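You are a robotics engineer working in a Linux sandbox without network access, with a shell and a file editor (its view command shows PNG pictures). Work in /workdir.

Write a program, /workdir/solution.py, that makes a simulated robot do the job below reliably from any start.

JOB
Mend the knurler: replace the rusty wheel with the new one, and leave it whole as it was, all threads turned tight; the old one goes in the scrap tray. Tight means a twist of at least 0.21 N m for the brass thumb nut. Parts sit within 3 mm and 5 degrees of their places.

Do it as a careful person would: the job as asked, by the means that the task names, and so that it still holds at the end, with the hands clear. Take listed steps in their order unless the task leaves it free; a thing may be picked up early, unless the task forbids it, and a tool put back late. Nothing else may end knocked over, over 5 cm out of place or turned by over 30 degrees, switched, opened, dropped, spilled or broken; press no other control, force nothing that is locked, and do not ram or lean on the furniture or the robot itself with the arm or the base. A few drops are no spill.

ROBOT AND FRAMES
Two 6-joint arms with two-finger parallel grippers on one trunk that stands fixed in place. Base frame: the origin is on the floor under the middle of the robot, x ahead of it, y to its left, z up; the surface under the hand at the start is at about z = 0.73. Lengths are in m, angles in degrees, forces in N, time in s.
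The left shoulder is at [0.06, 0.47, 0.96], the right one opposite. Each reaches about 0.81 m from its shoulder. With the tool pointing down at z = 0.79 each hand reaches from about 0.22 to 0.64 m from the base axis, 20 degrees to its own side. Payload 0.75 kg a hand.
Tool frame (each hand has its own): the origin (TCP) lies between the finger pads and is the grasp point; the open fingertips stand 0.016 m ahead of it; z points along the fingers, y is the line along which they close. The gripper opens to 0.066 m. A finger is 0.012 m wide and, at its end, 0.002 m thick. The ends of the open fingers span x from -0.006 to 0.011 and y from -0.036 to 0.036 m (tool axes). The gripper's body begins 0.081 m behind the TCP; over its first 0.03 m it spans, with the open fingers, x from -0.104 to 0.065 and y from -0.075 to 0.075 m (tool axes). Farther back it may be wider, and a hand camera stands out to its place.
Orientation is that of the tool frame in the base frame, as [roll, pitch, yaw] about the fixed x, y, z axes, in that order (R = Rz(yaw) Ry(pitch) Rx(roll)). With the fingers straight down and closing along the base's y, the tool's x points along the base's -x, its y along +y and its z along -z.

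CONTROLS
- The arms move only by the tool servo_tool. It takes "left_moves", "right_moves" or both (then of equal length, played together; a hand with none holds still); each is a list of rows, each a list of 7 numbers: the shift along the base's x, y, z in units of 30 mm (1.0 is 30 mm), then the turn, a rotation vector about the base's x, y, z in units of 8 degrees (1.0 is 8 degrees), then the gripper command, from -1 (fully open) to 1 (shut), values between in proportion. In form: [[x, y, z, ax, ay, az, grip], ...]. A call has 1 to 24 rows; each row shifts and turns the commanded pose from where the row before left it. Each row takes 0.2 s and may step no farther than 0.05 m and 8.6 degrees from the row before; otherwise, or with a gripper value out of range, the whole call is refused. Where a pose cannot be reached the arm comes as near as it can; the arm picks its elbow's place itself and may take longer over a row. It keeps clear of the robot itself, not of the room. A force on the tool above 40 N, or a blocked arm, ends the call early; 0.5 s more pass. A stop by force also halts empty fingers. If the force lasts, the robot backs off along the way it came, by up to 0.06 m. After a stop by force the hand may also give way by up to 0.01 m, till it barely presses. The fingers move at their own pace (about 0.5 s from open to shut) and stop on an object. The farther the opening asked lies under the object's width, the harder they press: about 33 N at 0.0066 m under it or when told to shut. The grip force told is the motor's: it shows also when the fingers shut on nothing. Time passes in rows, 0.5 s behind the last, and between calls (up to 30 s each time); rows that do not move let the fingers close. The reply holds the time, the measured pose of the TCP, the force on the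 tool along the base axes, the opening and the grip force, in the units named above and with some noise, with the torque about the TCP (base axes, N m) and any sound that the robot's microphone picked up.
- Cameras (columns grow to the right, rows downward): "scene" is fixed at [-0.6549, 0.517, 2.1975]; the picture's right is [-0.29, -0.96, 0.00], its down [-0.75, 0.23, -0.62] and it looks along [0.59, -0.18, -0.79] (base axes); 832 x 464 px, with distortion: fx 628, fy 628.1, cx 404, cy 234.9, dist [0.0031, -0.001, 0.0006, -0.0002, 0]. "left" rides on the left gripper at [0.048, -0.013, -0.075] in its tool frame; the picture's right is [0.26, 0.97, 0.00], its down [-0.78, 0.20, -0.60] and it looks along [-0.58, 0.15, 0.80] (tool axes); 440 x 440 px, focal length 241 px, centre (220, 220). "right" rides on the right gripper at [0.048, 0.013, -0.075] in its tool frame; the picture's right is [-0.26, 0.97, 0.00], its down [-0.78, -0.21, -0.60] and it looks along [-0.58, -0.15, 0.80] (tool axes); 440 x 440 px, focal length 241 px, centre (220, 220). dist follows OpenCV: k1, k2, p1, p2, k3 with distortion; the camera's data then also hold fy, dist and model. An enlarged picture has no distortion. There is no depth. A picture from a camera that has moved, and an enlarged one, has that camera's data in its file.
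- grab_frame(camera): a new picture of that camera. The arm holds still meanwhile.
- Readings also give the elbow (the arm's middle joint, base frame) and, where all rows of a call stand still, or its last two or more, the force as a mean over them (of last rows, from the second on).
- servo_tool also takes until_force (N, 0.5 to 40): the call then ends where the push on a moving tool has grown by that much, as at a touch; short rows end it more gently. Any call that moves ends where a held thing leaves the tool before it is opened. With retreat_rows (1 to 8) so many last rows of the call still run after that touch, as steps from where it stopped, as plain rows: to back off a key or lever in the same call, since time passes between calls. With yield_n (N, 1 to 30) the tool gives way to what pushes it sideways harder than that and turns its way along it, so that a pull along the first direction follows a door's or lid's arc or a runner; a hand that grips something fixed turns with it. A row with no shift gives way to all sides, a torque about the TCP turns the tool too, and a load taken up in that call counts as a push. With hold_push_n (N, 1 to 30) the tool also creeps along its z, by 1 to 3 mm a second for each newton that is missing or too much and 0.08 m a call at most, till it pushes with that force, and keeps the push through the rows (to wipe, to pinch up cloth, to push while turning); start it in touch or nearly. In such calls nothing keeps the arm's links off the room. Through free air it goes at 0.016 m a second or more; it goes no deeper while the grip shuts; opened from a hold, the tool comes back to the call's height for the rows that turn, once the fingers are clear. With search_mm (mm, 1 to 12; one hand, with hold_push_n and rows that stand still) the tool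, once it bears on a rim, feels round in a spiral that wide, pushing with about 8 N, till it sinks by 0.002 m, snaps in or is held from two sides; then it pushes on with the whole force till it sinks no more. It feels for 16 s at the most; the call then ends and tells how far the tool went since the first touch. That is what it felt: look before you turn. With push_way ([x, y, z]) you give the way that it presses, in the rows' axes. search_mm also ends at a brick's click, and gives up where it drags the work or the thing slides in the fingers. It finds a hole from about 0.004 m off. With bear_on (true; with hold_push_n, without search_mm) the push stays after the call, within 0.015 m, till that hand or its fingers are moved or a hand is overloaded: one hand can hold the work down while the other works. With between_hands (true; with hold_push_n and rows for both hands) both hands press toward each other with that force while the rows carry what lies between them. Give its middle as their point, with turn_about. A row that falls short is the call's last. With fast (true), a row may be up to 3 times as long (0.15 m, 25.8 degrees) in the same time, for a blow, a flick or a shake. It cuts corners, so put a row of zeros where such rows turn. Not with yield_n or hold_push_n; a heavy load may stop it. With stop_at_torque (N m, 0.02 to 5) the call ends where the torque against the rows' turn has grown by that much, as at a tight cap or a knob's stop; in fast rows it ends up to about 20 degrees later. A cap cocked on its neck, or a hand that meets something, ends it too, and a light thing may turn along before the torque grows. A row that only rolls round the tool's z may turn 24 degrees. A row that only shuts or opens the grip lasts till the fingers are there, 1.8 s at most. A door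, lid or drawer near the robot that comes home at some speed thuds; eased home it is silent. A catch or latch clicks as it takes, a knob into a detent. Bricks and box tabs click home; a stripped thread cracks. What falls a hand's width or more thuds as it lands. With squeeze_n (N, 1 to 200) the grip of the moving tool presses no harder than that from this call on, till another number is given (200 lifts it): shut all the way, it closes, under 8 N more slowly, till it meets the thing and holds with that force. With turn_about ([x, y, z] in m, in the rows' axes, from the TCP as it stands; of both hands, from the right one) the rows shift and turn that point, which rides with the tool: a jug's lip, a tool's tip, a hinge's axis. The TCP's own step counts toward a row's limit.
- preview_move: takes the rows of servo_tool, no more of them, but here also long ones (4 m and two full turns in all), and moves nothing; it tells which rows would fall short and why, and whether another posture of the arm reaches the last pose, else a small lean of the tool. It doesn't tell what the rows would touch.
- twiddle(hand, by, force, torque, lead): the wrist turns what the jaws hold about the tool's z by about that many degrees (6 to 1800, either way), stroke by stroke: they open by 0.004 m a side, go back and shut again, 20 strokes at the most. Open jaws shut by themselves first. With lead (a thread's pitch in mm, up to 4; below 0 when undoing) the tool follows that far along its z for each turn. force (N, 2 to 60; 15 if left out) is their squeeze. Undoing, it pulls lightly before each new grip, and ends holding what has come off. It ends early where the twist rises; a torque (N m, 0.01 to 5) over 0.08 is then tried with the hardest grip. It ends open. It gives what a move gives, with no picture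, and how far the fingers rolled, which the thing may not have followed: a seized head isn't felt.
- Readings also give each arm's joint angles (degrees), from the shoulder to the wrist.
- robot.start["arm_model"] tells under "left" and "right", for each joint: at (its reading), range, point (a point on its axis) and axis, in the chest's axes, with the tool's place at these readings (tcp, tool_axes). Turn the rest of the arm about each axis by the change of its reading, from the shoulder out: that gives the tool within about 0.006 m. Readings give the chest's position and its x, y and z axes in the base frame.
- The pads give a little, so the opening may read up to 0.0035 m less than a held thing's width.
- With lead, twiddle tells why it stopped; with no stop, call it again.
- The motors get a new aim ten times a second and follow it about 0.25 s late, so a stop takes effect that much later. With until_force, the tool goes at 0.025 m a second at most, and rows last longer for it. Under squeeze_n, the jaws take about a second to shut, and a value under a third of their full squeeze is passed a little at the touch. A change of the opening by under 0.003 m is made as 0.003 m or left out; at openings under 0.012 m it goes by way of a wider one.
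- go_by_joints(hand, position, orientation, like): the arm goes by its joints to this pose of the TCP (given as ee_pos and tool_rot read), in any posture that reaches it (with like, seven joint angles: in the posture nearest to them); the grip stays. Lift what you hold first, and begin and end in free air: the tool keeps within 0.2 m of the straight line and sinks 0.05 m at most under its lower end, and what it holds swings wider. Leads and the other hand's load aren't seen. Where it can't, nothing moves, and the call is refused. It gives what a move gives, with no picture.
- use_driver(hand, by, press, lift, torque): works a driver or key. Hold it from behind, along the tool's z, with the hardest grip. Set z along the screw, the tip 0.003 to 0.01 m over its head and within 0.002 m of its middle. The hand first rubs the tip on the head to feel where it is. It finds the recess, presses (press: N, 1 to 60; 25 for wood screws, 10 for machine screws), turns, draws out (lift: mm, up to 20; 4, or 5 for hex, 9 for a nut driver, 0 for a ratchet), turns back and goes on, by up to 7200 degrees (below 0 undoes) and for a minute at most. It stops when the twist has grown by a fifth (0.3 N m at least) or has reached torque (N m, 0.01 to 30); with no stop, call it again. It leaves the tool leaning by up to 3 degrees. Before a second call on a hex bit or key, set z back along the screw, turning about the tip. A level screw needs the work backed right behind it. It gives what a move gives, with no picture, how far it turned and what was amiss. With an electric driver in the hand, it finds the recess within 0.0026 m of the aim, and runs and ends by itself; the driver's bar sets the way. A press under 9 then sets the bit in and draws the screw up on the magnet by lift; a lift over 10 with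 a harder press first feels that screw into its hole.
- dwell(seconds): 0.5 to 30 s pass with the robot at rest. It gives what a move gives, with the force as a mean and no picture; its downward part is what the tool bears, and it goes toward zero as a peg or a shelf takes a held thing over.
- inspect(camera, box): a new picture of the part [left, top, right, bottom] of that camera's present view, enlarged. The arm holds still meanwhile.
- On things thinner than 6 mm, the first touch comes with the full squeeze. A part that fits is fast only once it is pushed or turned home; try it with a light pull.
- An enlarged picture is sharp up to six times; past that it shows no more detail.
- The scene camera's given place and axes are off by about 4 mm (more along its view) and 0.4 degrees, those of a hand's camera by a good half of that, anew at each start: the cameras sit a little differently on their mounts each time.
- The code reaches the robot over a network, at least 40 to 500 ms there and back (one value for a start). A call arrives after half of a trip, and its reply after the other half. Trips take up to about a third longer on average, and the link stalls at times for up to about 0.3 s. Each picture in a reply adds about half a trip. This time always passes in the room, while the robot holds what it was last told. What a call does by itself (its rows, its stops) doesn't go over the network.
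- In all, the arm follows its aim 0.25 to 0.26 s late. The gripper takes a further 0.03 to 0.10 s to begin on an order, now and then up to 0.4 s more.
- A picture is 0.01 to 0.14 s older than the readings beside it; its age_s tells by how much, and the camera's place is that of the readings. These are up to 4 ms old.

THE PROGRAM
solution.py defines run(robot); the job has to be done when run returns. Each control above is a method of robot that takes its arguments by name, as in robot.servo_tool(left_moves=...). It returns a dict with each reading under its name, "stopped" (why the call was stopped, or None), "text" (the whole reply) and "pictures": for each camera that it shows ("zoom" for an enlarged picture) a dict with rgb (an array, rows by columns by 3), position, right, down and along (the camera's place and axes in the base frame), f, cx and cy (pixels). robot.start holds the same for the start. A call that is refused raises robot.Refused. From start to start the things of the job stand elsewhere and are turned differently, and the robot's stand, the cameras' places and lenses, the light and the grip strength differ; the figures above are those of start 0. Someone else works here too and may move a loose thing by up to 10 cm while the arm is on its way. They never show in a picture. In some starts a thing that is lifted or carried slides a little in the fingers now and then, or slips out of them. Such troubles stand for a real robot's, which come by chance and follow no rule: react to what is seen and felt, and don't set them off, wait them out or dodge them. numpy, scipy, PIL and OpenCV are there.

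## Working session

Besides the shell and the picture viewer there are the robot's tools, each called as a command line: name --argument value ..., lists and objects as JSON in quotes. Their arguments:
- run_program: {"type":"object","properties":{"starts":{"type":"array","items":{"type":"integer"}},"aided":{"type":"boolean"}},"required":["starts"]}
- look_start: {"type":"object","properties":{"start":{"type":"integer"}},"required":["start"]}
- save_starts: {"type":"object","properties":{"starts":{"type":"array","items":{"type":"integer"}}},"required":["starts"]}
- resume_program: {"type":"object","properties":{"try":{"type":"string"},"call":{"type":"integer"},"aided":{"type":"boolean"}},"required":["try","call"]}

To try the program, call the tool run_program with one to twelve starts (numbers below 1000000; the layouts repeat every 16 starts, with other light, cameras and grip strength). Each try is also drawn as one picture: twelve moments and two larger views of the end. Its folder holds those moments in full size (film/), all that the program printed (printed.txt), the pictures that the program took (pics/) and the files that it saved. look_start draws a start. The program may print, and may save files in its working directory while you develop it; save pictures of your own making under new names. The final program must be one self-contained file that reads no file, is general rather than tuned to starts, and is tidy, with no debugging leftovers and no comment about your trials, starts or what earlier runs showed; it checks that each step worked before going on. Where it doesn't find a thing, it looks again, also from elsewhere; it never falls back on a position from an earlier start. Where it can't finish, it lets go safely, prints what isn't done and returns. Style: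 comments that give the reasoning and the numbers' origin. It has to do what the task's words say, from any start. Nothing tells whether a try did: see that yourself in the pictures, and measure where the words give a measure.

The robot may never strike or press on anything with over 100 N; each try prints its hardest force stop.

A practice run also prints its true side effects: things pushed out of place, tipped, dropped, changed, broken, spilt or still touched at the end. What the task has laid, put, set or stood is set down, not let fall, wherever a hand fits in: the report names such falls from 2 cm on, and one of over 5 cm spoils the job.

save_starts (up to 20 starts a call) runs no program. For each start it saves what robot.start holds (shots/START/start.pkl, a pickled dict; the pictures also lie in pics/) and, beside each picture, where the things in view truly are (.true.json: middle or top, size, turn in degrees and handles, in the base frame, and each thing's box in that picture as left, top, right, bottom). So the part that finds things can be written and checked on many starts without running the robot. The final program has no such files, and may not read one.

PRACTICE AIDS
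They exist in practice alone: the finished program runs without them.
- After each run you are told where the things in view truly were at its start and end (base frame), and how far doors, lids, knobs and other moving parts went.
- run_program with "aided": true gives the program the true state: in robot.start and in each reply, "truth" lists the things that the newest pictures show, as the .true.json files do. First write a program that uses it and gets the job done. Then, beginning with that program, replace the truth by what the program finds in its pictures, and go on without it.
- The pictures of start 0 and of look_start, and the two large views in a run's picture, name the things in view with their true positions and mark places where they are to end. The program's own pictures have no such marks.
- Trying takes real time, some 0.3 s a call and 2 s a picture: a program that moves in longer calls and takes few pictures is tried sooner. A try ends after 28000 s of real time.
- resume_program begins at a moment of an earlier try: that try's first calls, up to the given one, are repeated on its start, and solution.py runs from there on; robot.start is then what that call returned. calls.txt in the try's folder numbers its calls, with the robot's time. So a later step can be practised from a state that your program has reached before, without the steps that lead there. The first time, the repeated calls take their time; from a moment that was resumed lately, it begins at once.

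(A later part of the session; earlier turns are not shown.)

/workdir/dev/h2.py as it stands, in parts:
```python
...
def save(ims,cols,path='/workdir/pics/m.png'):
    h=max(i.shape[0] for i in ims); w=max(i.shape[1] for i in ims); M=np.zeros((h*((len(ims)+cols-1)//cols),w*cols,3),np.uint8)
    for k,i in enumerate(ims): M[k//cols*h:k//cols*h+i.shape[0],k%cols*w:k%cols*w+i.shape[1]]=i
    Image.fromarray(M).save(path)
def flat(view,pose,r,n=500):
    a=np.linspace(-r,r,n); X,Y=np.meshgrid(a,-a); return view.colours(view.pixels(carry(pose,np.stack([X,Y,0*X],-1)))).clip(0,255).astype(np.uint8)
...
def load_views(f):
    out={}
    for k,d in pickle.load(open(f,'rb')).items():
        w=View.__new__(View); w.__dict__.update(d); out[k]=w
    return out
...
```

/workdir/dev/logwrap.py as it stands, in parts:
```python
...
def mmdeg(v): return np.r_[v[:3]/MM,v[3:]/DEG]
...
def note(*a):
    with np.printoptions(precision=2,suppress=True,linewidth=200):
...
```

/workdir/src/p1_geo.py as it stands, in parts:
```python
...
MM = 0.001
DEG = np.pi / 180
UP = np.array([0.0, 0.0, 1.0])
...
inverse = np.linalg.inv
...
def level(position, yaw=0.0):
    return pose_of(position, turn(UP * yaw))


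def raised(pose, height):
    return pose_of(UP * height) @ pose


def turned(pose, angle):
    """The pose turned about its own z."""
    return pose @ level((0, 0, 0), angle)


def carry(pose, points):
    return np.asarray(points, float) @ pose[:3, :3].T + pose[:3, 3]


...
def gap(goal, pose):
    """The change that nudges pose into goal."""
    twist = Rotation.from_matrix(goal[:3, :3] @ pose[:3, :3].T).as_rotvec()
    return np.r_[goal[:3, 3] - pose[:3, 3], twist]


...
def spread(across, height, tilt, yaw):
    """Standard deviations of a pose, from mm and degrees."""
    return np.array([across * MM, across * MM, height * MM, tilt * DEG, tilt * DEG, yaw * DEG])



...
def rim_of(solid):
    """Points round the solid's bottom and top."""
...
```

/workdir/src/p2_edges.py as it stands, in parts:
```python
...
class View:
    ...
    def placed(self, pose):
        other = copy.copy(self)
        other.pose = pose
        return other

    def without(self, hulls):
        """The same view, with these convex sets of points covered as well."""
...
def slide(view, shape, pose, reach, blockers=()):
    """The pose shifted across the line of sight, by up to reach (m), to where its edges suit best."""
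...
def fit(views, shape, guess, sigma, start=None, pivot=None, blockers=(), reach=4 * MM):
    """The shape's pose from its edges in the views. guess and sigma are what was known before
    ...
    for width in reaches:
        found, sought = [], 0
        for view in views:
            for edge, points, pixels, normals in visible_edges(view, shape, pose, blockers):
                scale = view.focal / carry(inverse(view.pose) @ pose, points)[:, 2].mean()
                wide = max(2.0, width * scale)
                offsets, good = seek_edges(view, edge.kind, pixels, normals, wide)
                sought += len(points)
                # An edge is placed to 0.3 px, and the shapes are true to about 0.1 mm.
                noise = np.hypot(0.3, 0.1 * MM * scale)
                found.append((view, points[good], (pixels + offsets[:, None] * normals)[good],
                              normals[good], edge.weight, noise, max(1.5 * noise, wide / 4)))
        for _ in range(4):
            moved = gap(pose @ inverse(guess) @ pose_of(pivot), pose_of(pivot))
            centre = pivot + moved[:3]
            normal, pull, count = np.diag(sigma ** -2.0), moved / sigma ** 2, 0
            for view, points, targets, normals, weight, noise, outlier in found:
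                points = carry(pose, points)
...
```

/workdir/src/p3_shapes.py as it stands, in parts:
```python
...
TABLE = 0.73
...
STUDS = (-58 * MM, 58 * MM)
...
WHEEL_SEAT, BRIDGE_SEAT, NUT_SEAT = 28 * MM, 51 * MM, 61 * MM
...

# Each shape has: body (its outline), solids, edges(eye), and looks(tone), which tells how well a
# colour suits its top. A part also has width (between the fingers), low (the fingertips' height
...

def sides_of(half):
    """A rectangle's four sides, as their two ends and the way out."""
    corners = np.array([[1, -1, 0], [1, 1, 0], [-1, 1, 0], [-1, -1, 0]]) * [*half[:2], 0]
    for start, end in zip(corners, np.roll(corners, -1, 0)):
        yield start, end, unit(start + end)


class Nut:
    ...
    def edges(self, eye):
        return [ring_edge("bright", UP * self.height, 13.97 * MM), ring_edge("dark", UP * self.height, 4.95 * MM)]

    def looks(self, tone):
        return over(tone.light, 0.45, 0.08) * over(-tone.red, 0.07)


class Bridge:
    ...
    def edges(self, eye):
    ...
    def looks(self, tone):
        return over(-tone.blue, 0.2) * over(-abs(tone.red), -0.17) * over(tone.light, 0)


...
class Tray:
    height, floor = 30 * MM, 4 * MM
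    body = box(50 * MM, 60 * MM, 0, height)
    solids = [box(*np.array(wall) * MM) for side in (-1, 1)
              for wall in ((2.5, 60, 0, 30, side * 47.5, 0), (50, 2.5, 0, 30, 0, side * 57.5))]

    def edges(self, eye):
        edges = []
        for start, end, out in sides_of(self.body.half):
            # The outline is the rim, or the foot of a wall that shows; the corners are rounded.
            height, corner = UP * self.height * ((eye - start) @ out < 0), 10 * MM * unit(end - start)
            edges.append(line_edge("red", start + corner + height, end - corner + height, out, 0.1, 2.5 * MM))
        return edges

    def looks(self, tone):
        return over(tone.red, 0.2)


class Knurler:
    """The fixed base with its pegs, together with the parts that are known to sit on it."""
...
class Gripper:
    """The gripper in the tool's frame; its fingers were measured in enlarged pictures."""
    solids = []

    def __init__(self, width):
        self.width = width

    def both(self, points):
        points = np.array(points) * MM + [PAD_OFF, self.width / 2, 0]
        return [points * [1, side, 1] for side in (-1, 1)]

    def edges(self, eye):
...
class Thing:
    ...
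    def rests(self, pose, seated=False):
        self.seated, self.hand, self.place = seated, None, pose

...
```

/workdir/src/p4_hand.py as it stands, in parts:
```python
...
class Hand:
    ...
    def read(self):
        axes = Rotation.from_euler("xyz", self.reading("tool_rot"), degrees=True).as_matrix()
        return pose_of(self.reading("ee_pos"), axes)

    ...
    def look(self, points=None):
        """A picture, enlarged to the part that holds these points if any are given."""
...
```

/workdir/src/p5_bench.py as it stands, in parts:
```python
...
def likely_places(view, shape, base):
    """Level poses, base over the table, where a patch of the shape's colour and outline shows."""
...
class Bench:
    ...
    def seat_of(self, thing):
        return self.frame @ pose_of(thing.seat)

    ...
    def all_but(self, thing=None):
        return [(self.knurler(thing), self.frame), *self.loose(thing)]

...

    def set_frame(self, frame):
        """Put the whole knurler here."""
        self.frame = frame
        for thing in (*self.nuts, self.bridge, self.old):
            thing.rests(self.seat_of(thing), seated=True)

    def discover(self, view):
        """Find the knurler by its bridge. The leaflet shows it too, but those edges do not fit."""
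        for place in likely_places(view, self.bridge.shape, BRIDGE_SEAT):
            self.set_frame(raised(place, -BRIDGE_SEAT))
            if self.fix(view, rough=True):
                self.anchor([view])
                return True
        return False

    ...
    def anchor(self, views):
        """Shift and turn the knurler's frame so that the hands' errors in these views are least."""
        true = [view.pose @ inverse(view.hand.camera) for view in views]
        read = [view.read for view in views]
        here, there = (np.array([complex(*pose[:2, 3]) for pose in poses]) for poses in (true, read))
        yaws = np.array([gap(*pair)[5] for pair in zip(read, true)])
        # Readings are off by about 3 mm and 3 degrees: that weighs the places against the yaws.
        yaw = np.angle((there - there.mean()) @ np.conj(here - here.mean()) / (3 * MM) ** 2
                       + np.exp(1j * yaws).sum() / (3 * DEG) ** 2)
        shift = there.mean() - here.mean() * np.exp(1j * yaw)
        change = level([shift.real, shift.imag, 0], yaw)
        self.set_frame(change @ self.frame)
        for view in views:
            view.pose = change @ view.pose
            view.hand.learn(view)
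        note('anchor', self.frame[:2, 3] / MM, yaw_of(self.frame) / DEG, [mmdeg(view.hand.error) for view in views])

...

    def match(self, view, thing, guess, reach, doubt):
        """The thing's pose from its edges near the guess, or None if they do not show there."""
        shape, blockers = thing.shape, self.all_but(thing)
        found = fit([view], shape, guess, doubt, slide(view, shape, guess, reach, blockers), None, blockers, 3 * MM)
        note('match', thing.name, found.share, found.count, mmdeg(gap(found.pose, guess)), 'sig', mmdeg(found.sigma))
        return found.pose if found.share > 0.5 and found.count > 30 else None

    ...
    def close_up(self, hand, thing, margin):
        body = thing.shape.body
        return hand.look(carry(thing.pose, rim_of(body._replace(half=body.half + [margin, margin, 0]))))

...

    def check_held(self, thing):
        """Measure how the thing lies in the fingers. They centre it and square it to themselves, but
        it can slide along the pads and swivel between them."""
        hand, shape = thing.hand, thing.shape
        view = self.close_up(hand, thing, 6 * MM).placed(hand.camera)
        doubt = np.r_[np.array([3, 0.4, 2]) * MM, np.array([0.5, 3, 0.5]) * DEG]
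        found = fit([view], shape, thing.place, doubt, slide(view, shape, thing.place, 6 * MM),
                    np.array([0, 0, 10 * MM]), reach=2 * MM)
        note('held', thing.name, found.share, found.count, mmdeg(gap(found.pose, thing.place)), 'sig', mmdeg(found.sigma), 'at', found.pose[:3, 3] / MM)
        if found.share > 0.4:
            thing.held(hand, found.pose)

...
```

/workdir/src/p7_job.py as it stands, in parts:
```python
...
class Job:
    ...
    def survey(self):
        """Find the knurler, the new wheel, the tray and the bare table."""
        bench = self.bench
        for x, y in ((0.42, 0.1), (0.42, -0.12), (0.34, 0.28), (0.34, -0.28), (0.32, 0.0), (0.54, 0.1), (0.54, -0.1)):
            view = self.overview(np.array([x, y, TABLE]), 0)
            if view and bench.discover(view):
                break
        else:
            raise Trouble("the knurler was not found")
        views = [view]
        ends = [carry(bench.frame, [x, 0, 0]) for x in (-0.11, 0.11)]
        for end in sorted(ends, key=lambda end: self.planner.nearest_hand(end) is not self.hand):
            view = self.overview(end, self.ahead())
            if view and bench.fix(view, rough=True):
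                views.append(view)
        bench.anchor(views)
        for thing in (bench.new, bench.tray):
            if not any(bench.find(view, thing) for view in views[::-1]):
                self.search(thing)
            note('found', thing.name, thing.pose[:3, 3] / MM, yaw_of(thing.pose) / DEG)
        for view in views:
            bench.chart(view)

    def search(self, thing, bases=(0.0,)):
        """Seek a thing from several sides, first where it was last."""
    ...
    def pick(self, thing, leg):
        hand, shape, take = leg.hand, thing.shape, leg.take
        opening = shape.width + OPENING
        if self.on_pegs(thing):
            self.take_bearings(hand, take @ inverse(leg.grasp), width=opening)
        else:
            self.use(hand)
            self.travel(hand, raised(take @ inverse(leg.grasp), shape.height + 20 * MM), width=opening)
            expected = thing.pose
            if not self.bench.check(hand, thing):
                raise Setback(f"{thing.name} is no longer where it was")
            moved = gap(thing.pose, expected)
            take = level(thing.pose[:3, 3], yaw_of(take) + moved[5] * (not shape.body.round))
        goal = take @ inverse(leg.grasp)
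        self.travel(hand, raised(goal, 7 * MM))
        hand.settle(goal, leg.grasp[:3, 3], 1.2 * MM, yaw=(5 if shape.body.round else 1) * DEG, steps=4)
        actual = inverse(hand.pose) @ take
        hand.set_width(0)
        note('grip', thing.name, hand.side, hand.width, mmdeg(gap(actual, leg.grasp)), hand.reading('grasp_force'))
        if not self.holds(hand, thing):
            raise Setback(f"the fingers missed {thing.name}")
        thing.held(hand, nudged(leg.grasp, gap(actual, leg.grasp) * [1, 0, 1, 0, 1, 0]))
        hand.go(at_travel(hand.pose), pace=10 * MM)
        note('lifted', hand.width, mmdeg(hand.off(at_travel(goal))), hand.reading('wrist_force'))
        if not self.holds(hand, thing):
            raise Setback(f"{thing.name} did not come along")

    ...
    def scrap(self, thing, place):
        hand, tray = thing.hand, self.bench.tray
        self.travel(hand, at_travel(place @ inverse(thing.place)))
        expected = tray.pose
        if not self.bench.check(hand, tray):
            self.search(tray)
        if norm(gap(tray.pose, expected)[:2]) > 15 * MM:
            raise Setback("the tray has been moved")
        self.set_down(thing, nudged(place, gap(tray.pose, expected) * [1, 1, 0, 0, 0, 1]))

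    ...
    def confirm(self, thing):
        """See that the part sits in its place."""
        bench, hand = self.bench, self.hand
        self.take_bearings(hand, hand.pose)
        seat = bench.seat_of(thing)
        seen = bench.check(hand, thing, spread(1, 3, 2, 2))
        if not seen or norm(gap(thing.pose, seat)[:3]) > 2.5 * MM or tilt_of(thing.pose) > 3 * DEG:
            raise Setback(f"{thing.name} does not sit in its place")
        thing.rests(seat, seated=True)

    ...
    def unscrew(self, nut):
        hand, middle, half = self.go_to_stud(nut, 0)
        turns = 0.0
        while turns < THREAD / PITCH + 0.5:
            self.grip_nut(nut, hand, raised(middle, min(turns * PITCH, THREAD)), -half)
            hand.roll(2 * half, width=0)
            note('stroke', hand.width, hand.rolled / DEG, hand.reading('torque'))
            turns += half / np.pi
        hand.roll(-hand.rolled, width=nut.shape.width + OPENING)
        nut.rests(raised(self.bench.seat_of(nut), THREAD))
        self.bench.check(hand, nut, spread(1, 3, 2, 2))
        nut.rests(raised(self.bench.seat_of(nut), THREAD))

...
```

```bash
        for nut in nuts:
            self.bring(nut, lambda: [bench.seat_of(nut)], self.start_nut)
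            self.tighten(nut)
        self.travel(self.hand, self.hand.home)


def run(robot):
    Job(robot).mend()
E
cat > dev/logwrap.py <<'E'


# ---- development logging
import pickle as _pickle, traceback as _tb, time as _time, os as _os
from PIL import Image as _Image
def mmdeg(v): return np.r_[v[:3]/MM,v[3:]/DEG]
_RESUME=None
class _Rec:
    def __init__(s,robot):
        s._r=robot; s.start=robot.start; s.Refused=robot.Refused; s.log=[]; s.old=[]; s.live=not hasattr(type(robot),'replay')
        if _RESUME and s.live:
            s.start,old=_pickle.load(open(f'/workdir/runs/{_RESUME[0]}/log.pkl','rb')); s.old=old[:_RESUME[1]]
    def __getattr__(s,n):
        def f(**k):
            if len(s.log)<len(s.old):
                m,kk,r=s.old[len(s.log)]; assert m==n,(len(s.log),m,n); s.log.append((m,kk,r))
                if 'refused' in r: raise s.Refused(r['refused'])
                return {**r,'pictures':{a:{**b,'rgb':cv2.imdecode(b['png'],1)} for a,b in r.get('pictures',{}).items()}}
            try: r=getattr(s._r,n)(**k)
            except s.Refused as e:
                s.log.append((n,k,{'refused':str(e)})); note('REFUSED',str(e)[:200]); raise
            s.log.append((n,k,{**r,'pictures':{a:{**{x:y for x,y in b.items() if x!='rgb'},'png':cv2.imencode('.png',b['rgb'])[1] if s.live else None} for a,b in r.get('pictures',{}).items()}})); return r
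        return f
_NOTES=[]; _REC=[None]
def note(*a):
    with np.printoptions(precision=2,suppress=True,linewidth=200):
        _NOTES.append('[%d] '%(len(_REC[0].log) if _REC[0] else 0)+' '.join(('%.4g'%x if isinstance(x,float) else str(x)) for x in a))
_run=run
def run(robot):
    t0=_time.time()
    rec=_REC[0]=_Rec(robot)
    try: _run(rec)
    except Exception:
        note(_tb.format_exc()); print(_tb.format_exc()[-400:])
    finally:
        note('real %.0f s'%(_time.time()-t0),'cpu %.0f'%_time.process_time(),'clock',[r.get('clock') for n,k,r in rec.log][-1:])
        if rec.live:
            _pickle.dump((rec.start,rec.log),open('log.pkl','wb')); open('notes.txt','w').write('\n'.join(_NOTES)+'\n')
E
cat > build.sh <<'E'
#!/bin/bash
# build.sh [run calls] : sources + logging, optionally resuming
cd /workdir; cat src/p[1-7]_*.py dev/logwrap.py > solution.py
[ -n "$1" ] && sed -i "s/^_RESUME=None/_RESUME=('$1',$2)/" solution.py
python3 -c "import solution"
E
cat > dev/h2.py <<'E'
import pickle,sys,json,glob,re,time,numpy as np,cv2
from PIL import Image
exec(''.join(open(f).read() for f in sorted(glob.glob('/workdir/src/p*.py'))))
np.set_printoptions(precision=2,suppress=True,linewidth=220)
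def mmdeg(v): return np.r_[v[:3]/MM,v[3:]/DEG]
QUIET=[False]; CALL=[0]
def note(*a):
    if not QUIET[0]: print('[%d]'%CALL[0],*[('%.4g'%x if isinstance(x,float) else x) for x in a])
class End(Exception): pass
def load(run): return pickle.load(open(glob.glob(f'/workdir/runs/{run}*/log.pkl')[0],'rb'))
def rgb_of(p): return cv2.imdecode(p['png'],1)
class Replay:
    replay=True
    class Refused(Exception): pass
    def __init__(s,run,upto=None):
        s.start,s.log=load(run); s.i=0; s.upto=upto or len(s.log)
    def __getattr__(s,n):
        def f(**k):
            if s.i>=s.upto: raise End('end')
            m,kk,r=s.log[s.i]; s.i+=1; CALL[0]=s.i
            if m!=n: raise End(f'call {s.i}: asked {n}, logged {m}')
            if 'refused' in r: raise s.Refused(r['refused'])
            return {**r,'pictures':{a:{**p,'rgb':rgb_of(p)} for a,p in r.get('pictures',{}).items()}}
        return f
def replay(run,upto=None,quiet=True):
    """returns job, {call: view}; each view has .items (shapes with poses) as known right after it was taken"""
    V={}; old=Hand.look; job=Job(Replay(run,upto)); QUIET[0]=quiet
    def look(self,*a,**k):
        v=old(self,*a,**k); v.tool=self.pose; v.bench=copy.copy(job.bench); v.things=[(t.name,t.shape,t.pose,t.seated,t.hand is not None) for t in job.bench.things if t.place is not None]; v.camera=self.camera; V[CALL[0]]=v; return v
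    Hand.look=look
    try: job.mend()
    except (End,Trouble,Setback) as e: print('replay ended:',repr(e),CALL[0])
    finally: Hand.look=old; QUIET[0]=False
    return job,V
def overlay(view,items,sc=2,blockers=()):
    im=cv2.resize(view.rgb.clip(0,255).astype(np.uint8),None,fx=sc,fy=sc,interpolation=cv2.INTER_CUBIC)
    for shape,pose in items:
        for e,p,px,n in visible_edges(view,shape,pose,blockers):
            for q in px: cv2.circle(im,tuple(int(v) for v in q*sc),1,(255,0,255),-1)
    return im
def save(ims,cols,path='/workdir/pics/m.png'):
    h=max(i.shape[0] for i in ims); w=max(i.shape[1] for i in ims); M=np.zeros((h*((len(ims)+cols-1)//cols),w*cols,3),np.uint8)
    for k,i in enumerate(ims): M[k//cols*h:k//cols*h+i.shape[0],k%cols*w:k%cols*w+i.shape[1]]=i
    Image.fromarray(M).save(path)
def flat(view,pose,r,n=500):
    a=np.linspace(-r,r,n); X,Y=np.meshgrid(a,-a); return view.colours(view.pixels(carry(pose,np.stack([X,Y,0*X],-1)))).clip(0,255).astype(np.uint8)
def radial(view,pose,rs,a0=0,a1=360):
    A,Rr=np.meshgrid(np.radians(np.linspace(a0,a1,180)),rs); return tone(view.colours(view.pixels(carry(pose,np.stack([Rr*np.cos(A),Rr*np.sin(A),0*A],-1)))))
def load_views(f):
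    out={}
    for k,d in pickle.load(open(f,'rb')).items():
        w=View.__new__(View); w.__dict__.update(d); out[k]=w
    return out
def ground(bench):
    im=np.zeros((*bench.ground.shape,3),np.uint8); im[bench.ground==1]=(150,110,70); im[bench.ground==-1]=(200,200,255)
    for shape,pose in bench.all_but():
        for so in shape.solids:
            i,j=cells_of(carry(pose,rim_of(so))); cv2.polylines(im,[cv2.convexHull(np.column_stack([j,i]).astype(np.int32))],True,(0,255,0))
    return im[::-1,::-1].copy()
E
cat > pk.py <<'E'
import sys; exec(open('/workdir/dev/h2.py').read())
# pk.py run cols scale call...
log=load(sys.argv[1])[1]; ims=[]
for c in sys.argv[4:]:
    im=rgb_of(list(log[int(c)-1][2]['pictures'].values())[0]); im=cv2.resize(im,None,fx=float(sys.argv[3]),fy=float(sys.argv[3]),interpolation=cv2.INTER_AREA if float(sys.argv[3])<1 else cv2.INTER_CUBIC)
    cv2.putText(im,c,(3,14),0,.5,(255,255,0),1); ims.append(im)
save(ims,int(sys.argv[2]))
E
cat > t16.py <<'E'
exec(open('dev/h2.py').read())
V=load_views('v013.pkl'); ims=[]
class Rb: pass
for s in (0,5,7,10,14,15):
    start=pickle.load(open(f'runs/013_start{s}/log.pkl','rb'))[0]
    rb=Rb(); rb.start=start; job=Job(rb); v=V[s,12]; h=[h for h in job.hands if h.side==v.side][0]; v.hand=h; h.camera=inverse(v.read)@v.pose
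    b=job.bench; t=time.time(); print(s,[h.roll_sign for h in job.hands],b.discover(v),'%.1fs'%(time.time()-t))
    T={t['name']:t for t in v.truth if 'centre' in t}
    for th,n in((b.new,'new wheel'),(b.tray,'scrap tray')):
        ok=b.find(v,th); print('   ',n,ok,ok and (th.pose[:3,3]/MM,yaw_of(th.pose)/DEG),T[n]['centre'],T[n]['yaw'])
    b.chart(v)
    for th in (*b.nuts,b.bridge):
        t=time.time(); sp=job.planner.spots(th,[job.planner.nearest_hand(th.pose[:3,3])]); leg=job.planner.leg(th,sp)
        print('   ',th.name,leg and (leg.hand.side,'%.1f'%leg.cost,'%.0f'%(tilt_of(leg.grasp@pointing((0,0,0),0))/DEG),carry(inverse(b.frame),leg.put[:3,3])/MM),'%.1fs'%(time.time()-t))
        if leg: th.rests(leg.put)
    if b.tray.place is not None:
        leg=job.planner.leg(b.old,[raised(b.tray.pose,.004)]); print('    old',leg and (leg.hand.side,leg.cost,tilt_of(leg.grasp@pointing((0,0,0),0))/DEG))
    ims.append(ground(b))
save(ims,2)
E
./build.sh && python3 t16.py
```

```text
[0] fix left True True 0.6387 426 err [-1.75 18.18 -0.86 -4.17 -0.15 -1.03] sig [1.04 1.06 0.63 0.24 0.24 0.12]
[0] anchor [285.59 264.94] -46.97 [array([ 0.  ,  0.  , -0.86, -4.17, -0.19, -0.  ])]
0 [np.float64(1.0), np.float64(-1.0)] True 1.1s
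[0] match the new wheel 0.8796 95 [-0.53 -1.39  0.3  -0.05  0.03 -0.  ] sig [0.51 0.65 1.53 0.92 0.93 6.  ]
    new wheel True (array([243.47, 146.61, 730.3 ]), np.float64(-1.7285548194408973e-05)) [0.239, 0.137, 0.741] -37.0
    scrap tray False False [0.386, 0.087, 0.745] -51.0
    a thumb nut ('left', '2.7', '0', array([31.48, 99.77,  0.  ])) 0.2s
    a thumb nut ('left', '2.7', '0', array([102.15, 102.2 ,   0.  ])) 0.2s
    the bridge ('left', '6.1', '0', array([-88.41,  88.56,   0.  ])) 0.2s
[0] fix left True True 0.6662 447 err [ 2.36  1.05  0.84 -0.81  0.87  2.15] sig [0.92 0.96 0.56 0.22 0.22 0.1 ]
[0] anchor [419.68 115.12] -44.15 [array([ 0.  ,  0.  ,  0.84, -0.79,  0.89,  0.  ])]
5 [np.float64(1.0), np.float64(-1.0)] True 1.0s
[0] match the new wheel 0.9907 107 [ 0.33 -0.43 -0.81  0.04 -0.05  1.67] sig [0.49 0.64 1.6  0.92 0.94 5.47]
    new wheel True (array([386.33,   3.57, 729.19]), np.float64(1.6714915328705449)) [0.383, 0.004, 0.741] -108.0
    scrap tray False False [0.546, -0.032, 0.745] -54.0
    a thumb nut ('left', '2.6', '0', array([-151.75,   -1.15,    0.  ])) 0.2s
    a thumb nut ('left', '3.1', '0', array([ -1.71, 102.71,   0.  ])) 0.2s
    the bridge ('left', '6.1', '0', array([-128.97,  104.59,    0.  ])) 0.3s
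[0] fix right True True 0.5826 395 err [ 4.58 11.86  0.53 -2.36  1.6  -1.48] sig [1.03 1.03 0.62 0.23 0.25 0.12]
[0] anchor [ 471.24 -108.75] -88.52 [array([-0.  ,  0.  ,  0.53, -2.38,  1.57, -0.  ])]
7 [np.float64(1.0), np.float64(-1.0)] True 1.0s
[0] match the new wheel 0.3056 33 [-0.24 -1.75 -0.19 -0.02  0.31 -0.  ] sig [1.45 1.05 1.92 0.98 0.92 6.  ]
[0] match the new wheel 0.3333 36 [-2.71 -0.44 -0.33  0.02  0.05 -0.  ] sig [1.78 0.59 1.89 0.97 0.98 6.  ]
[0] match the new wheel 0.5455 18 [-5.61 -0.07 -0.12  0.03 -0.03  0.  ] sig [0.95 0.7  1.99 1.   1.   6.  ]
    new wheel False False [0.324, -0.062, 0.741] 52.0
[0] match the scrap tray 0.4264 55 [ 3.14  5.59 -0.14  0.01  0.03  2.14] sig [0.87 1.78 1.98 1.   0.98 1.63]
    scrap tray False False [0.482, -0.285, 0.745] -89.0
    a thumb nut ('right', '3.4', '0', array([ 58.88, -92.79,   0.  ])) 0.2s
    a thumb nut ('right', '3.0', '0', array([ 188.58, -106.14,    0.  ])) 0.2s
    the bridge ('right', '9.6', '6', array([205.79, 173.51,   0.  ])) 0.2s
[0] fix left True True 0.7699 455 err [-12.34  -0.6   -0.31  -0.12  -2.97   0.55] sig [1.28 1.22 0.58 0.27 0.31 0.14]
[0] anchor [474.53 101.89] -84.55 [array([ 0.  ,  0.  , -0.31, -0.14, -2.97,  0.  ])]
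10 [np.float64(1.0), np.float64(-1.0)] True 1.0s
[0] match the new wheel 0.5231 34 [-1.95 -1.2   0.04  0.03  0.03 -0.  ] sig [0.54 0.45 1.82 0.99 1.   6.  ]
    new wheel True (array([366.05,  42.8 , 730.04]), np.float64(-0.0011692203454723965)) [0.361, 0.036, 0.741] 169.0
[0] match the scrap tray 0.2048 17 [-2.    5.83 -0.17  0.01  0.02  0.95] sig [9.48 3.7  1.98 1.   1.   3.37]
    scrap tray False False [0.515, -0.063, 0.745] -73.0
    a thumb nut ('left', '3.6', '0', array([-160.68,  -19.37,    0.  ])) 0.2s
    a thumb nut ('left', '5.9', '6', array([-56.87, -89.53,   0.  ])) 0.3s
    the bridge ('left', '6.7', '0', array([-218.51,    6.24,    0.  ])) 0.2s
[0] fix left True True 0.7075 416 err [ 2.89 15.96 -0.4  -2.83  0.86 -4.22] sig [1.35 1.3  0.67 0.28 0.33 0.16]
[0] anchor [428.47  47.73] -85.78 [array([-0.  ,  0.  , -0.4 , -2.86,  0.75, -0.  ])]
14 [np.float64(1.0), np.float64(-1.0)] True 1.0s
[0] match the new wheel 0.4537 49 [ 1.12 -0.87  0.78  0.46 -0.19 -0.04] sig [1.37 0.52 1.91 0.98 0.95 6.  ]
[0] match the new wheel 0.1852 20 [ 0.02  0.    0.67 -0.01 -0.69  0.  ] sig [1.74 2.36 1.93 0.99 0.88 6.  ]
[0] match the new wheel 0.3333 36 [-1.68 -1.04 -0.05 -0.01 -0.01  0.  ] sig [2.13 0.59 1.88 0.97 0.97 6.  ]
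    new wheel False False [0.5, 0.023, 0.741] -63.0
[0] match the scrap tray 0.3486 38 [ 1.7  -2.36 -0.24  0.04 -0.01  0.76] sig [4.2  1.37 1.92 1.   0.99 1.57]
    scrap tray False False [0.43, -0.135, 0.745] -99.0
    a thumb nut ('left', '3.4', '0', array([-153.95,  -17.19,    0.  ])) 0.2s
    a thumb nut ('right', '4.8', '3', array([101.66, -86.18,   0.  ])) 0.2s
    the bridge ('left', '6.7', '0', array([ -90.03, -102.12,    0.  ])) 0.2s
[0] fix left True True 0.7555 448 err [-4.83  9.31  1.59 -2.5  -0.79 -0.1 ] sig [1.24 1.19 0.61 0.26 0.3  0.14]
[0] anchor [426.84  34.81] 84.1 [array([-0.  ,  0.  ,  1.59, -2.5 , -0.8 , -0.  ])]
15 [np.float64(1.0), np.float64(-1.0)] True 1.0s
[0] match the new wheel 0.787 85 [-1.04  0.53  1.04  0.2  -0.09  4.7 ] sig [0.52 0.86 1.79 0.93 0.92 4.54]
    new wheel True (array([356.96, 160.53, 731.04]), np.float64(4.703782942803632)) [0.345, 0.153, 0.741] 38.0
[0] match the scrap tray 0.4381 46 [-3.23  5.78 -0.19  0.04 -0.04 -4.28] sig [1.3  1.5  1.98 1.   0.97 1.47]
    scrap tray False False [0.389, -0.131, 0.745] -81.0
    a thumb nut ('right', '4.2', '0', array([-53.51,  81.77,   0.  ])) 0.2s
    a thumb nut ('left', '3.7', '0', array([184.53,  15.9 ,   0.  ])) 0.2s
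    the bridge ('left', '6.8', '0', array([ 53.85, 112.97,   0.  ])) 0.1s
```

View /workdir/pics/m.png

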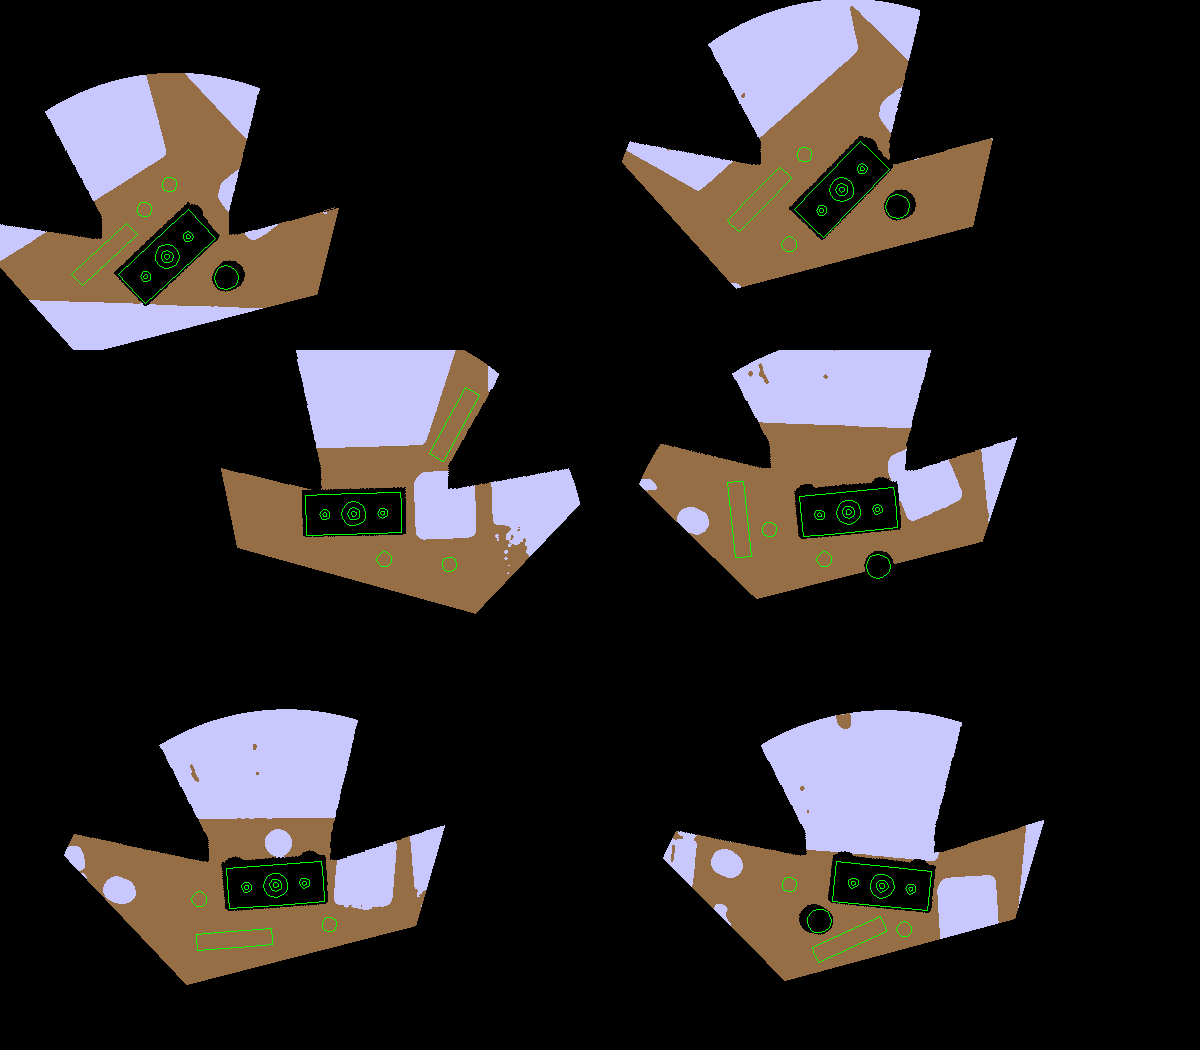

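```bash
cd /workdir && cat > t17.py <<'E'
exec(open('dev/h2.py').read())
V=load_views('v013.pkl'); W=load_views('v012.pkl'); ims=[]
full=Knurler([(Bridge(),UP*BRIDGE_SEAT)]+[(Nut(),np.array([x,0,NUT_SEAT])) for x in STUDS])
for s in (7,14,15):
    v=V[s,12]; T={t['name']:t for t in v.truth if 'centre' in t}; c=T['yellow bridge']; K=level([*c['centre'][:2],TABLE],c['yaw']*DEG)
    f=fit([v],full,K,spread(8,6,4,3),slide(v,full,K,.04),v.tool[:3,3],reach=7*MM); v=v.placed(K@inverse(f.pose)@v.pose)
    t=T['scrap tray']; P=level([*t['centre'][:2],TABLE],t['yaw']*DEG)
    im=flat(v,raised(P,.03),.08,440); cv2.rectangle(im,(220-137,220-165),(220+137,220+165),(0,255,255),1); ims.append(im)
for c in(291,296,298):
    v=W[c]; T={t['name']:t for t in v.truth if 'centre' in t}; t=T['scrap tray']; P=level([*t['centre'][:2],TABLE],t['yaw']*DEG)
    im=flat(v,raised(P,.03),.08,440); cv2.rectangle(im,(220-137,220-165),(220+137,220+165),(0,255,255),1); ims.append(im)
save(ims,3,'pics/n.png')
E
python3 t17.py
```

```text
(no output)
```

View /workdir/pics/n.png

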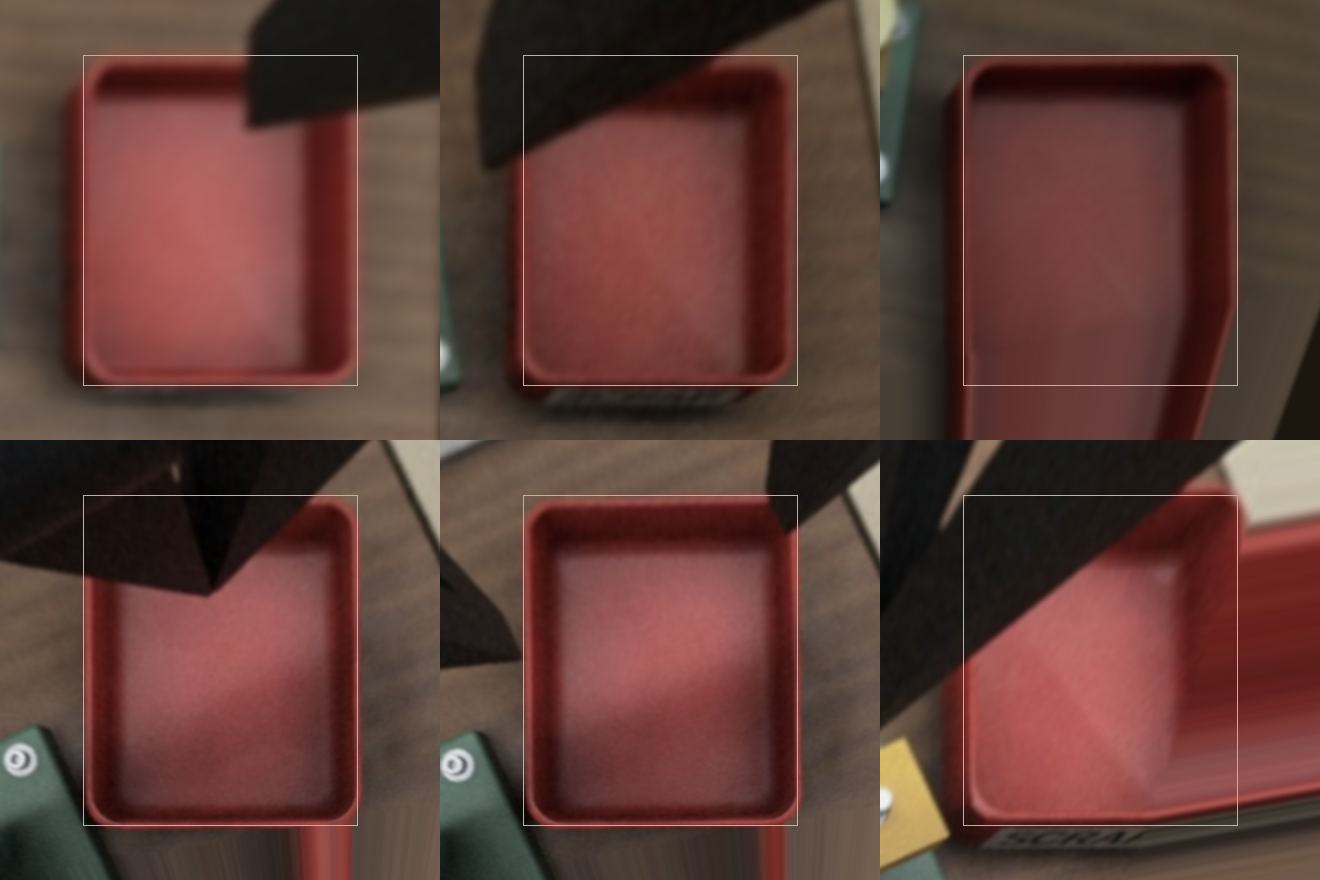

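```bash
cd /workdir && python3 - <<'E'
p=open('src/p2_edges.py').read()
p=p.replace('''                # An edge is placed to 0.3 px, and the shapes are true to about 0.1 mm.
                noise = np.hypot(0.3, 0.1 * MM * scale)''','''                # An edge is placed to 0.3 px, and a shape is only so true.
                noise = np.hypot(0.3, shape.true_to * scale)''')
open('src/p2_edges.py','w').write(p)
p=open('src/p3_shapes.py').read()
a=p.index('# Each shape has'); b=p.index('def sides_of')
p=p[:a]+'''
class Shape:
    """A shape has solids and edges(eye). One that is sought also has body (its outline) and
    looks(tone), which tells how well a colour suits its top. A part has width (between the fingers),
    low (the fingertips' height over its underside), pad (its middle along the tool's x) and entry
    (the height at which it meets its pegs)."""
    solids = ()
    true_to = 0.1 * MM


'''+p[b:]
for n in('Nut','Bridge','Wheel','Tray','Knurler','Gripper'): p=p.replace(f'class {n}:',f'class {n}(Shape):')
p=p.replace('''pictures."""
    solids = []
''','''pictures."""
''')
p=p.replace("    height, floor = 30 * MM, 4 * MM\n","    height, floor, true_to = 30 * MM, 4 * MM, 1 * MM\n").replace("out, 0.1, 2.5 * MM))","out, step=2.5 * MM))")
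open('src/p3_shapes.py','w').write(p)
p=open('src/p5_bench.py').read()
a=p.index('    def match('); b=p.index('    def check_held')
p=p[:a]+'''    def close_up(self, hand, shape, pose, margin):
        return hand.look(carry(pose, rim_of(shape.body._replace(half=shape.body.half + [margin, margin, 0]))))

    def check(self, hand, thing, guess, doubt=spread(8, 2, 0.7, 6)):
        """Look closely whether the thing lies about at the guess, and if so note just where."""
        shape, blockers = thing.shape, self.all_but(thing)
        view = self.close_up(hand, shape, guess, 15 * MM)
        found = fit([view], shape, guess, doubt, slide(view, shape, guess, 15 * MM, blockers), None, blockers, 3 * MM)
        note('check', thing.name, found.share, found.count, mmdeg(gap(found.pose, guess)), 'sig', mmdeg(found.sigma))
        good = found.share > 0.5 and found.count > 30
        if good:
            thing.rests(found.pose)
        return good

    def find(self, view, thing, bases=(0.0,)):
        """Seek the thing in the view that a hand has just taken, lying at one of these heights."""
        shape = thing.shape
        twins = [carry(other.pose, rim_of(shape.body)) for other in self.things
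                 if other is not thing and other.place is not None and type(other.shape) is type(shape)]
        for base in bases:
            for place in likely_places(view.without(twins), shape, base):
                # Of a long thing's two like ends, keep the one that was nearer.
                about = thing.place is not None and abs(gap(place, thing.pose)[5]) > np.pi / 2
                if self.check(view.hand, thing, turned(place, np.pi * about)):
                    return True
        return False

'''+p[b:]
p=p.replace("self.close_up(hand, thing, 6 * MM)","self.close_up(hand, shape, thing.pose, 6 * MM)")
p=p.replace('''        self.set_frame(change @ self.frame)
''','''        self.frame = change @ self.frame
        for thing in self.things:
            if thing.place is not None:
                thing.place = change @ thing.place
''')
p=p.replace('''    def set_frame(self, frame):
        """Put the whole knurler here."""
        self.frame = frame
        for thing in (*self.nuts, self.bridge, self.old):
            thing.rests(self.seat_of(thing), seated=True)

''','')
p=p.replace('''            self.set_frame(raised(place, -BRIDGE_SEAT))
''','''            self.frame = raised(place, -BRIDGE_SEAT)
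            for thing in (*self.nuts, self.bridge, self.old):
                thing.rests(self.seat_of(thing), seated=True)
''')
open('src/p5_bench.py','w').write(p)
p=open('src/p7_job.py').read()
p=p.replace('''                views.append(view)
        bench.anchor(views)
        for thing in (bench.new, bench.tray):
            if not any(bench.find(view, thing) for view in views[::-1]):
                self.search(thing)
''','''                views.append(view)
                for thing in (bench.new, bench.tray):
                    if thing.place is None:
                        bench.find(view, thing)
        bench.anchor(views)
        for thing in (bench.new, bench.tray):
            if thing.place is None:
                self.search(thing)
''')
p=p.replace("self.bench.check(hand, thing):","self.bench.check(hand, thing, expected):").replace("self.bench.check(hand, tray):","self.bench.check(hand, tray, expected):")
p=p.replace("bench.check(hand, thing, spread","bench.check(hand, thing, seat, spread").replace("bench.check(hand, nut, spread","bench.check(hand, nut, nut.pose, spread")
open('src/p7_job.py','w').write(p)
E
./build.sh && echo ok
```

```text
ok
```

run_program --starts '[9]' --aided true

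```text
start 9: the program ran to its end; ended at 50 s after 39 calls; force stops 0; side effects: none; picture: runs/014_start9/film.png
truly, at the start (base frame, m): new wheel middle [0.312, 0.103, 0.741], turned -13.0 degrees; yellow bridge middle [0.377, -0.015, 0.786], turned -90.0 degrees; brass thumb nut middle [0.377, 0.043, 0.799], turned -90.0 degrees; brass thumb nut middle [0.377, -0.073, 0.799], turned -90.0 degrees; rusty wheel middle [0.377, -0.015, 0.769], turned -90.0 degrees; scrap tray top [0.401, -0.185, 0.734], turned 65.0 degrees; black lids middle [0.387, 0.29, 0.738], turned -90.0 degrees; stirrers middle [0.262, 0.29, 0.738], turned -6.0 degrees; scrap tray middle [0.401, -0.185, 0.745], turned -115.0 degrees; sample box right side middle [0.358, 0.38, 0.731], turned to 0.0 degrees (shut 90.0, open 0.0); sample box right front ear middle [0.256, 0.38, 0.731], turned to -0.0 degrees (shut 90.0, open 0.0); leaflet middle [0.624, 0.013, 0.863], turned -90.0 degrees; sample box right back ear middle [0.458, 0.38, 0.731], turned to 0.0 degrees (shut 90.0, open 0.0); sample box right lid wing middle [0.557, 0.39, 0.731], turned to 0.0 degrees (shut 90.0, open 0.0)
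truly, at the end (base frame, m): new wheel middle [0.312, 0.103, 0.741], turned -13.0 degrees; yellow bridge middle [0.377, -0.015, 0.786], turned -90.0 degrees; brass thumb nut middle [0.377, 0.043, 0.799], turned -90.0 degrees; brass thumb nut middle [0.377, -0.073, 0.799], turned -90.0 degrees; rusty wheel middle [0.377, -0.015, 0.769], turned -90.0 degrees; scrap tray top [0.401, -0.185, 0.734], turned 65.0 degrees; sample box right front ear middle [0.256, 0.38, 0.731], turned to -0.0 degrees (shut 90.0, open 0.0); stirrers middle [0.262, 0.29, 0.738], turned -6.0 degrees; sample box right side middle [0.358, 0.38, 0.731], turned to 0.0 degrees (shut 90.0, open 0.0); sample box front wall middle [0.258, 0.5, 0.731], turned to -0.0 degrees (shut 90.0, open 0.0); sample box wall top middle [0.231, 0.5, 0.731], turned to -0.0 degrees (shut 90.0, open 0.0); sample box inner wall middle [0.205, 0.5, 0.731], turned to 0.0 degrees (shut 90.0, open 0.0); sample box middle [0.358, 0.5, 0.731], turned -90.0 degrees; black lids middle [0.387, 0.29, 0.738], turned -90.0 degrees; sample box right back ear middle [0.458, 0.38, 0.731], turned to 0.0 degrees (shut 90.0, open 0.0); sample box back wall middle [0.459, 0.5, 0.731], turned to -0.0 degrees (shut 90.0, open 0.0)
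truly, parts that move: sample box right side turns from 90 (shut) to 0 (open) degrees: 0 at the start, 0 to 0 on the way, 0 at the end; sample box right front ear turns from 90 (shut) to 0 (open) degrees: -0 at the start, -0 to -0 on the way, -0 at the end; sample box right back ear turns from 90 (shut) to 0 (open) degrees: 0 at the start, 0 to 0 on the way, 0 at the end; sample box right lid wing turns from 90 (shut) to 0 (open) degrees: 0 at the start, 0 to 0 on the way, 0 at the end; sample box front wall turns from 90 (shut) to 0 (open) degrees: -0 at the start, -0 to -0 on the way, -0 at the end; sample box wall top turns from 90 (shut) to 0 (open) degrees: -0 at the start, -0 to -0 on the way, -0 at the end; sample box inner wall turns from 90 (shut) to 0 (open) degrees: 0 at the start, 0 to 0 on the way, 0 at the end; sample box back wall turns from 90 (shut) to 0 (open) degrees: -0 at the start, -0 to -0 on the way, -0 at the end
~~~^^^^^
  File "solution.py", line 1466, in run
    Job(robot).mend()
    ~~~~~~~~~~~~~~~^^
  File "solution.py", line 1450, in mend
    self.survey()
    ~~~~~~~~~~~^^
  File "solution.py", line 1166, in survey
    self.search(thing)
    ~~~~~~~~~~~^^^^^^^
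  File "solution.py", line 1183, in search
    raise Trouble(f"{thing.name} was not found")
<run_path>.Trouble: the scrap tray was not found
```

```bash
cd /workdir && cut -c1-190 runs/014_start9/notes.txt | head -40; wc solution.py; python3 - <<'E'
exec(open('dev/h2.py').read())
s,log=load('014'); print([i+1 for i,l in enumerate(log) if l[2].get('pictures') and l[0] in('inspect','grab_frame')])
E
```

```text
[5] calibrate left 0.9867 [-3.15  0.65  3.25 -0.07  0.08  0.14]
[6] fix left True True 0.6556 415 err [-3.15 14.71 -0.43  0.8   0.24  1.86] sig [0.88 0.79 0.78 0.19 0.2  0.08]
[6] anchor [369.37 -16.88] -91.86 [array([ 0.  ,  0.  , -0.43,  0.8 ,  0.22,  0.  ])]
[8] fix left True True 0.6505 402 err [ 1.54  1.65 -0.3   0.8   0.44 -0.05] sig [1.2  1.12 0.96 0.24 0.25 0.12]
[9] check the new wheel 1 108 [-0.89  0.87 -0.83 -0.01  0.1  -1.86] sig [0.3  0.26 1.28 0.67 0.67 4.91]
[10] check the scrap tray 0.1154 9 [-1.25  0.68 -0.02  0.    0.    0.05] sig [2.2  4.61 1.91 0.7  0.7  4.75]
[14] calibrate right 0.9241 [ 1.25 -0.08  1.53 -0.02  0.05 -0.05]
[15] fix right True True 0.6572 393 err [-10.67   5.48  -0.4    2.24   0.98  -2.19] sig [1.31 1.16 0.97 0.25 0.28 0.13]
[16] check the scrap tray 0.3889 56 [-2.83 -1.16 -0.22  0.03  0.   -0.82] sig [1.27 0.8  1.92 0.69 0.7  0.94]
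[16] anchor [374.23 -17.42] -89.33 [array([ 1.46, -1.24, -0.3 ,  0.79,  0.45,  2.49]), array([ 1.46, -1.24, -0.3 ,  0.79,  0.45,  2.49]), array([-1.17,  2.04, -0.4 ,  2.21,  1.03,  0.34])]
[16] found the new wheel [308.73  99.55 729.17] 0.6723
[18] fix right True True 0.6566 413 err [-2.5   1.26 -0.68  2.04  1.52  0.54] sig [1.43 1.43 0.72 0.28 0.32 0.15]
[19] check the scrap tray 0.3217 37 [-0.11 -2.02  0.05  0.   -0.   -0.1 ] sig [2.49 1.37 1.96 0.7  0.7  1.11]
[21] fix right True True 0.6284 416 err [-2.76  1.53 -1.04  1.99  1.29  0.66] sig [1.   1.02 0.51 0.22 0.23 0.1 ]
[22] check the scrap tray 0.4861 70 [-1.73 -2.91  0.02  0.   -0.   -0.11] sig [1.34 1.07 1.97 0.68 0.7  0.91]
[24] fix right True True 0.7069 422 err [-1.09  1.34  1.46  1.94  2.18  0.28] sig [1.96 2.23 1.3  0.35 0.43 0.26]
[25] check the scrap tray 0.12 9 [-0.64  0.15 -0.04  0.01 -0.   -0.9 ] sig [3.09 7.81 1.95 0.7  0.7  4.73]
[28] fix left True True 0.6667 442 err [ 0.14 -1.37  0.21  0.84  0.29  2.41] sig [1.11 0.9  0.99 0.21 0.25 0.11]
[31] fix right True True 0.6505 430 err [-0.91  2.48 -1.04  2.22  0.9   0.28] sig [1.07 0.9  0.99 0.21 0.24 0.1 ]
[32] check the scrap tray 0.4375 63 [-2.89 -0.12 -0.1  -0.    0.01 -0.08] sig [1.3  0.65 1.98 0.69 0.69 0.94]
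[35] fix left True True 0.7089 56 err [0.73 1.68 0.14 0.29 0.07 2.12] sig [10.45 12.02  7.06  1.57  1.4   1.4 ]
[38] fix right True False 0.7857 22 err [-0.91  2.48 -1.04  2.22  0.9   0.28] sig [17.19 14.32  7.77  2.    3.01  3.67]
[39] check the scrap tray 0.45 63 [-0.41  2.7  -0.04 -0.02  0.02 -0.17] sig [1.58 0.69 1.97 0.69 0.69 1.11]
[39] Traceback (most recent call last):
  File "solution.py", line 1498, in run
    try: _run(rec)
         ~~~~^^^^^
  File "solution.py", line 1466, in run
    Job(robot).mend()
    ~~~~~~~~~~~~~~~^^
  File "solution.py", line 1450, in mend
    self.survey()
    ~~~~~~~~~~~^^
  File "solution.py", line 1166, in survey
    self.search(thing)
    ~~~~~~~~~~~^^^^^^^
  File "solution.py", line 1183, in search
    raise Trouble(f"{thing.name} was not found")
<run_path>.Trouble: the scrap tray was not found

 1504  8561 70858 solution.py
[4, 5, 6, 8, 9, 10, 13, 14, 15, 16, 18, 19, 21, 22, 24, 25, 28, 31, 32, 35, 38, 39]
```

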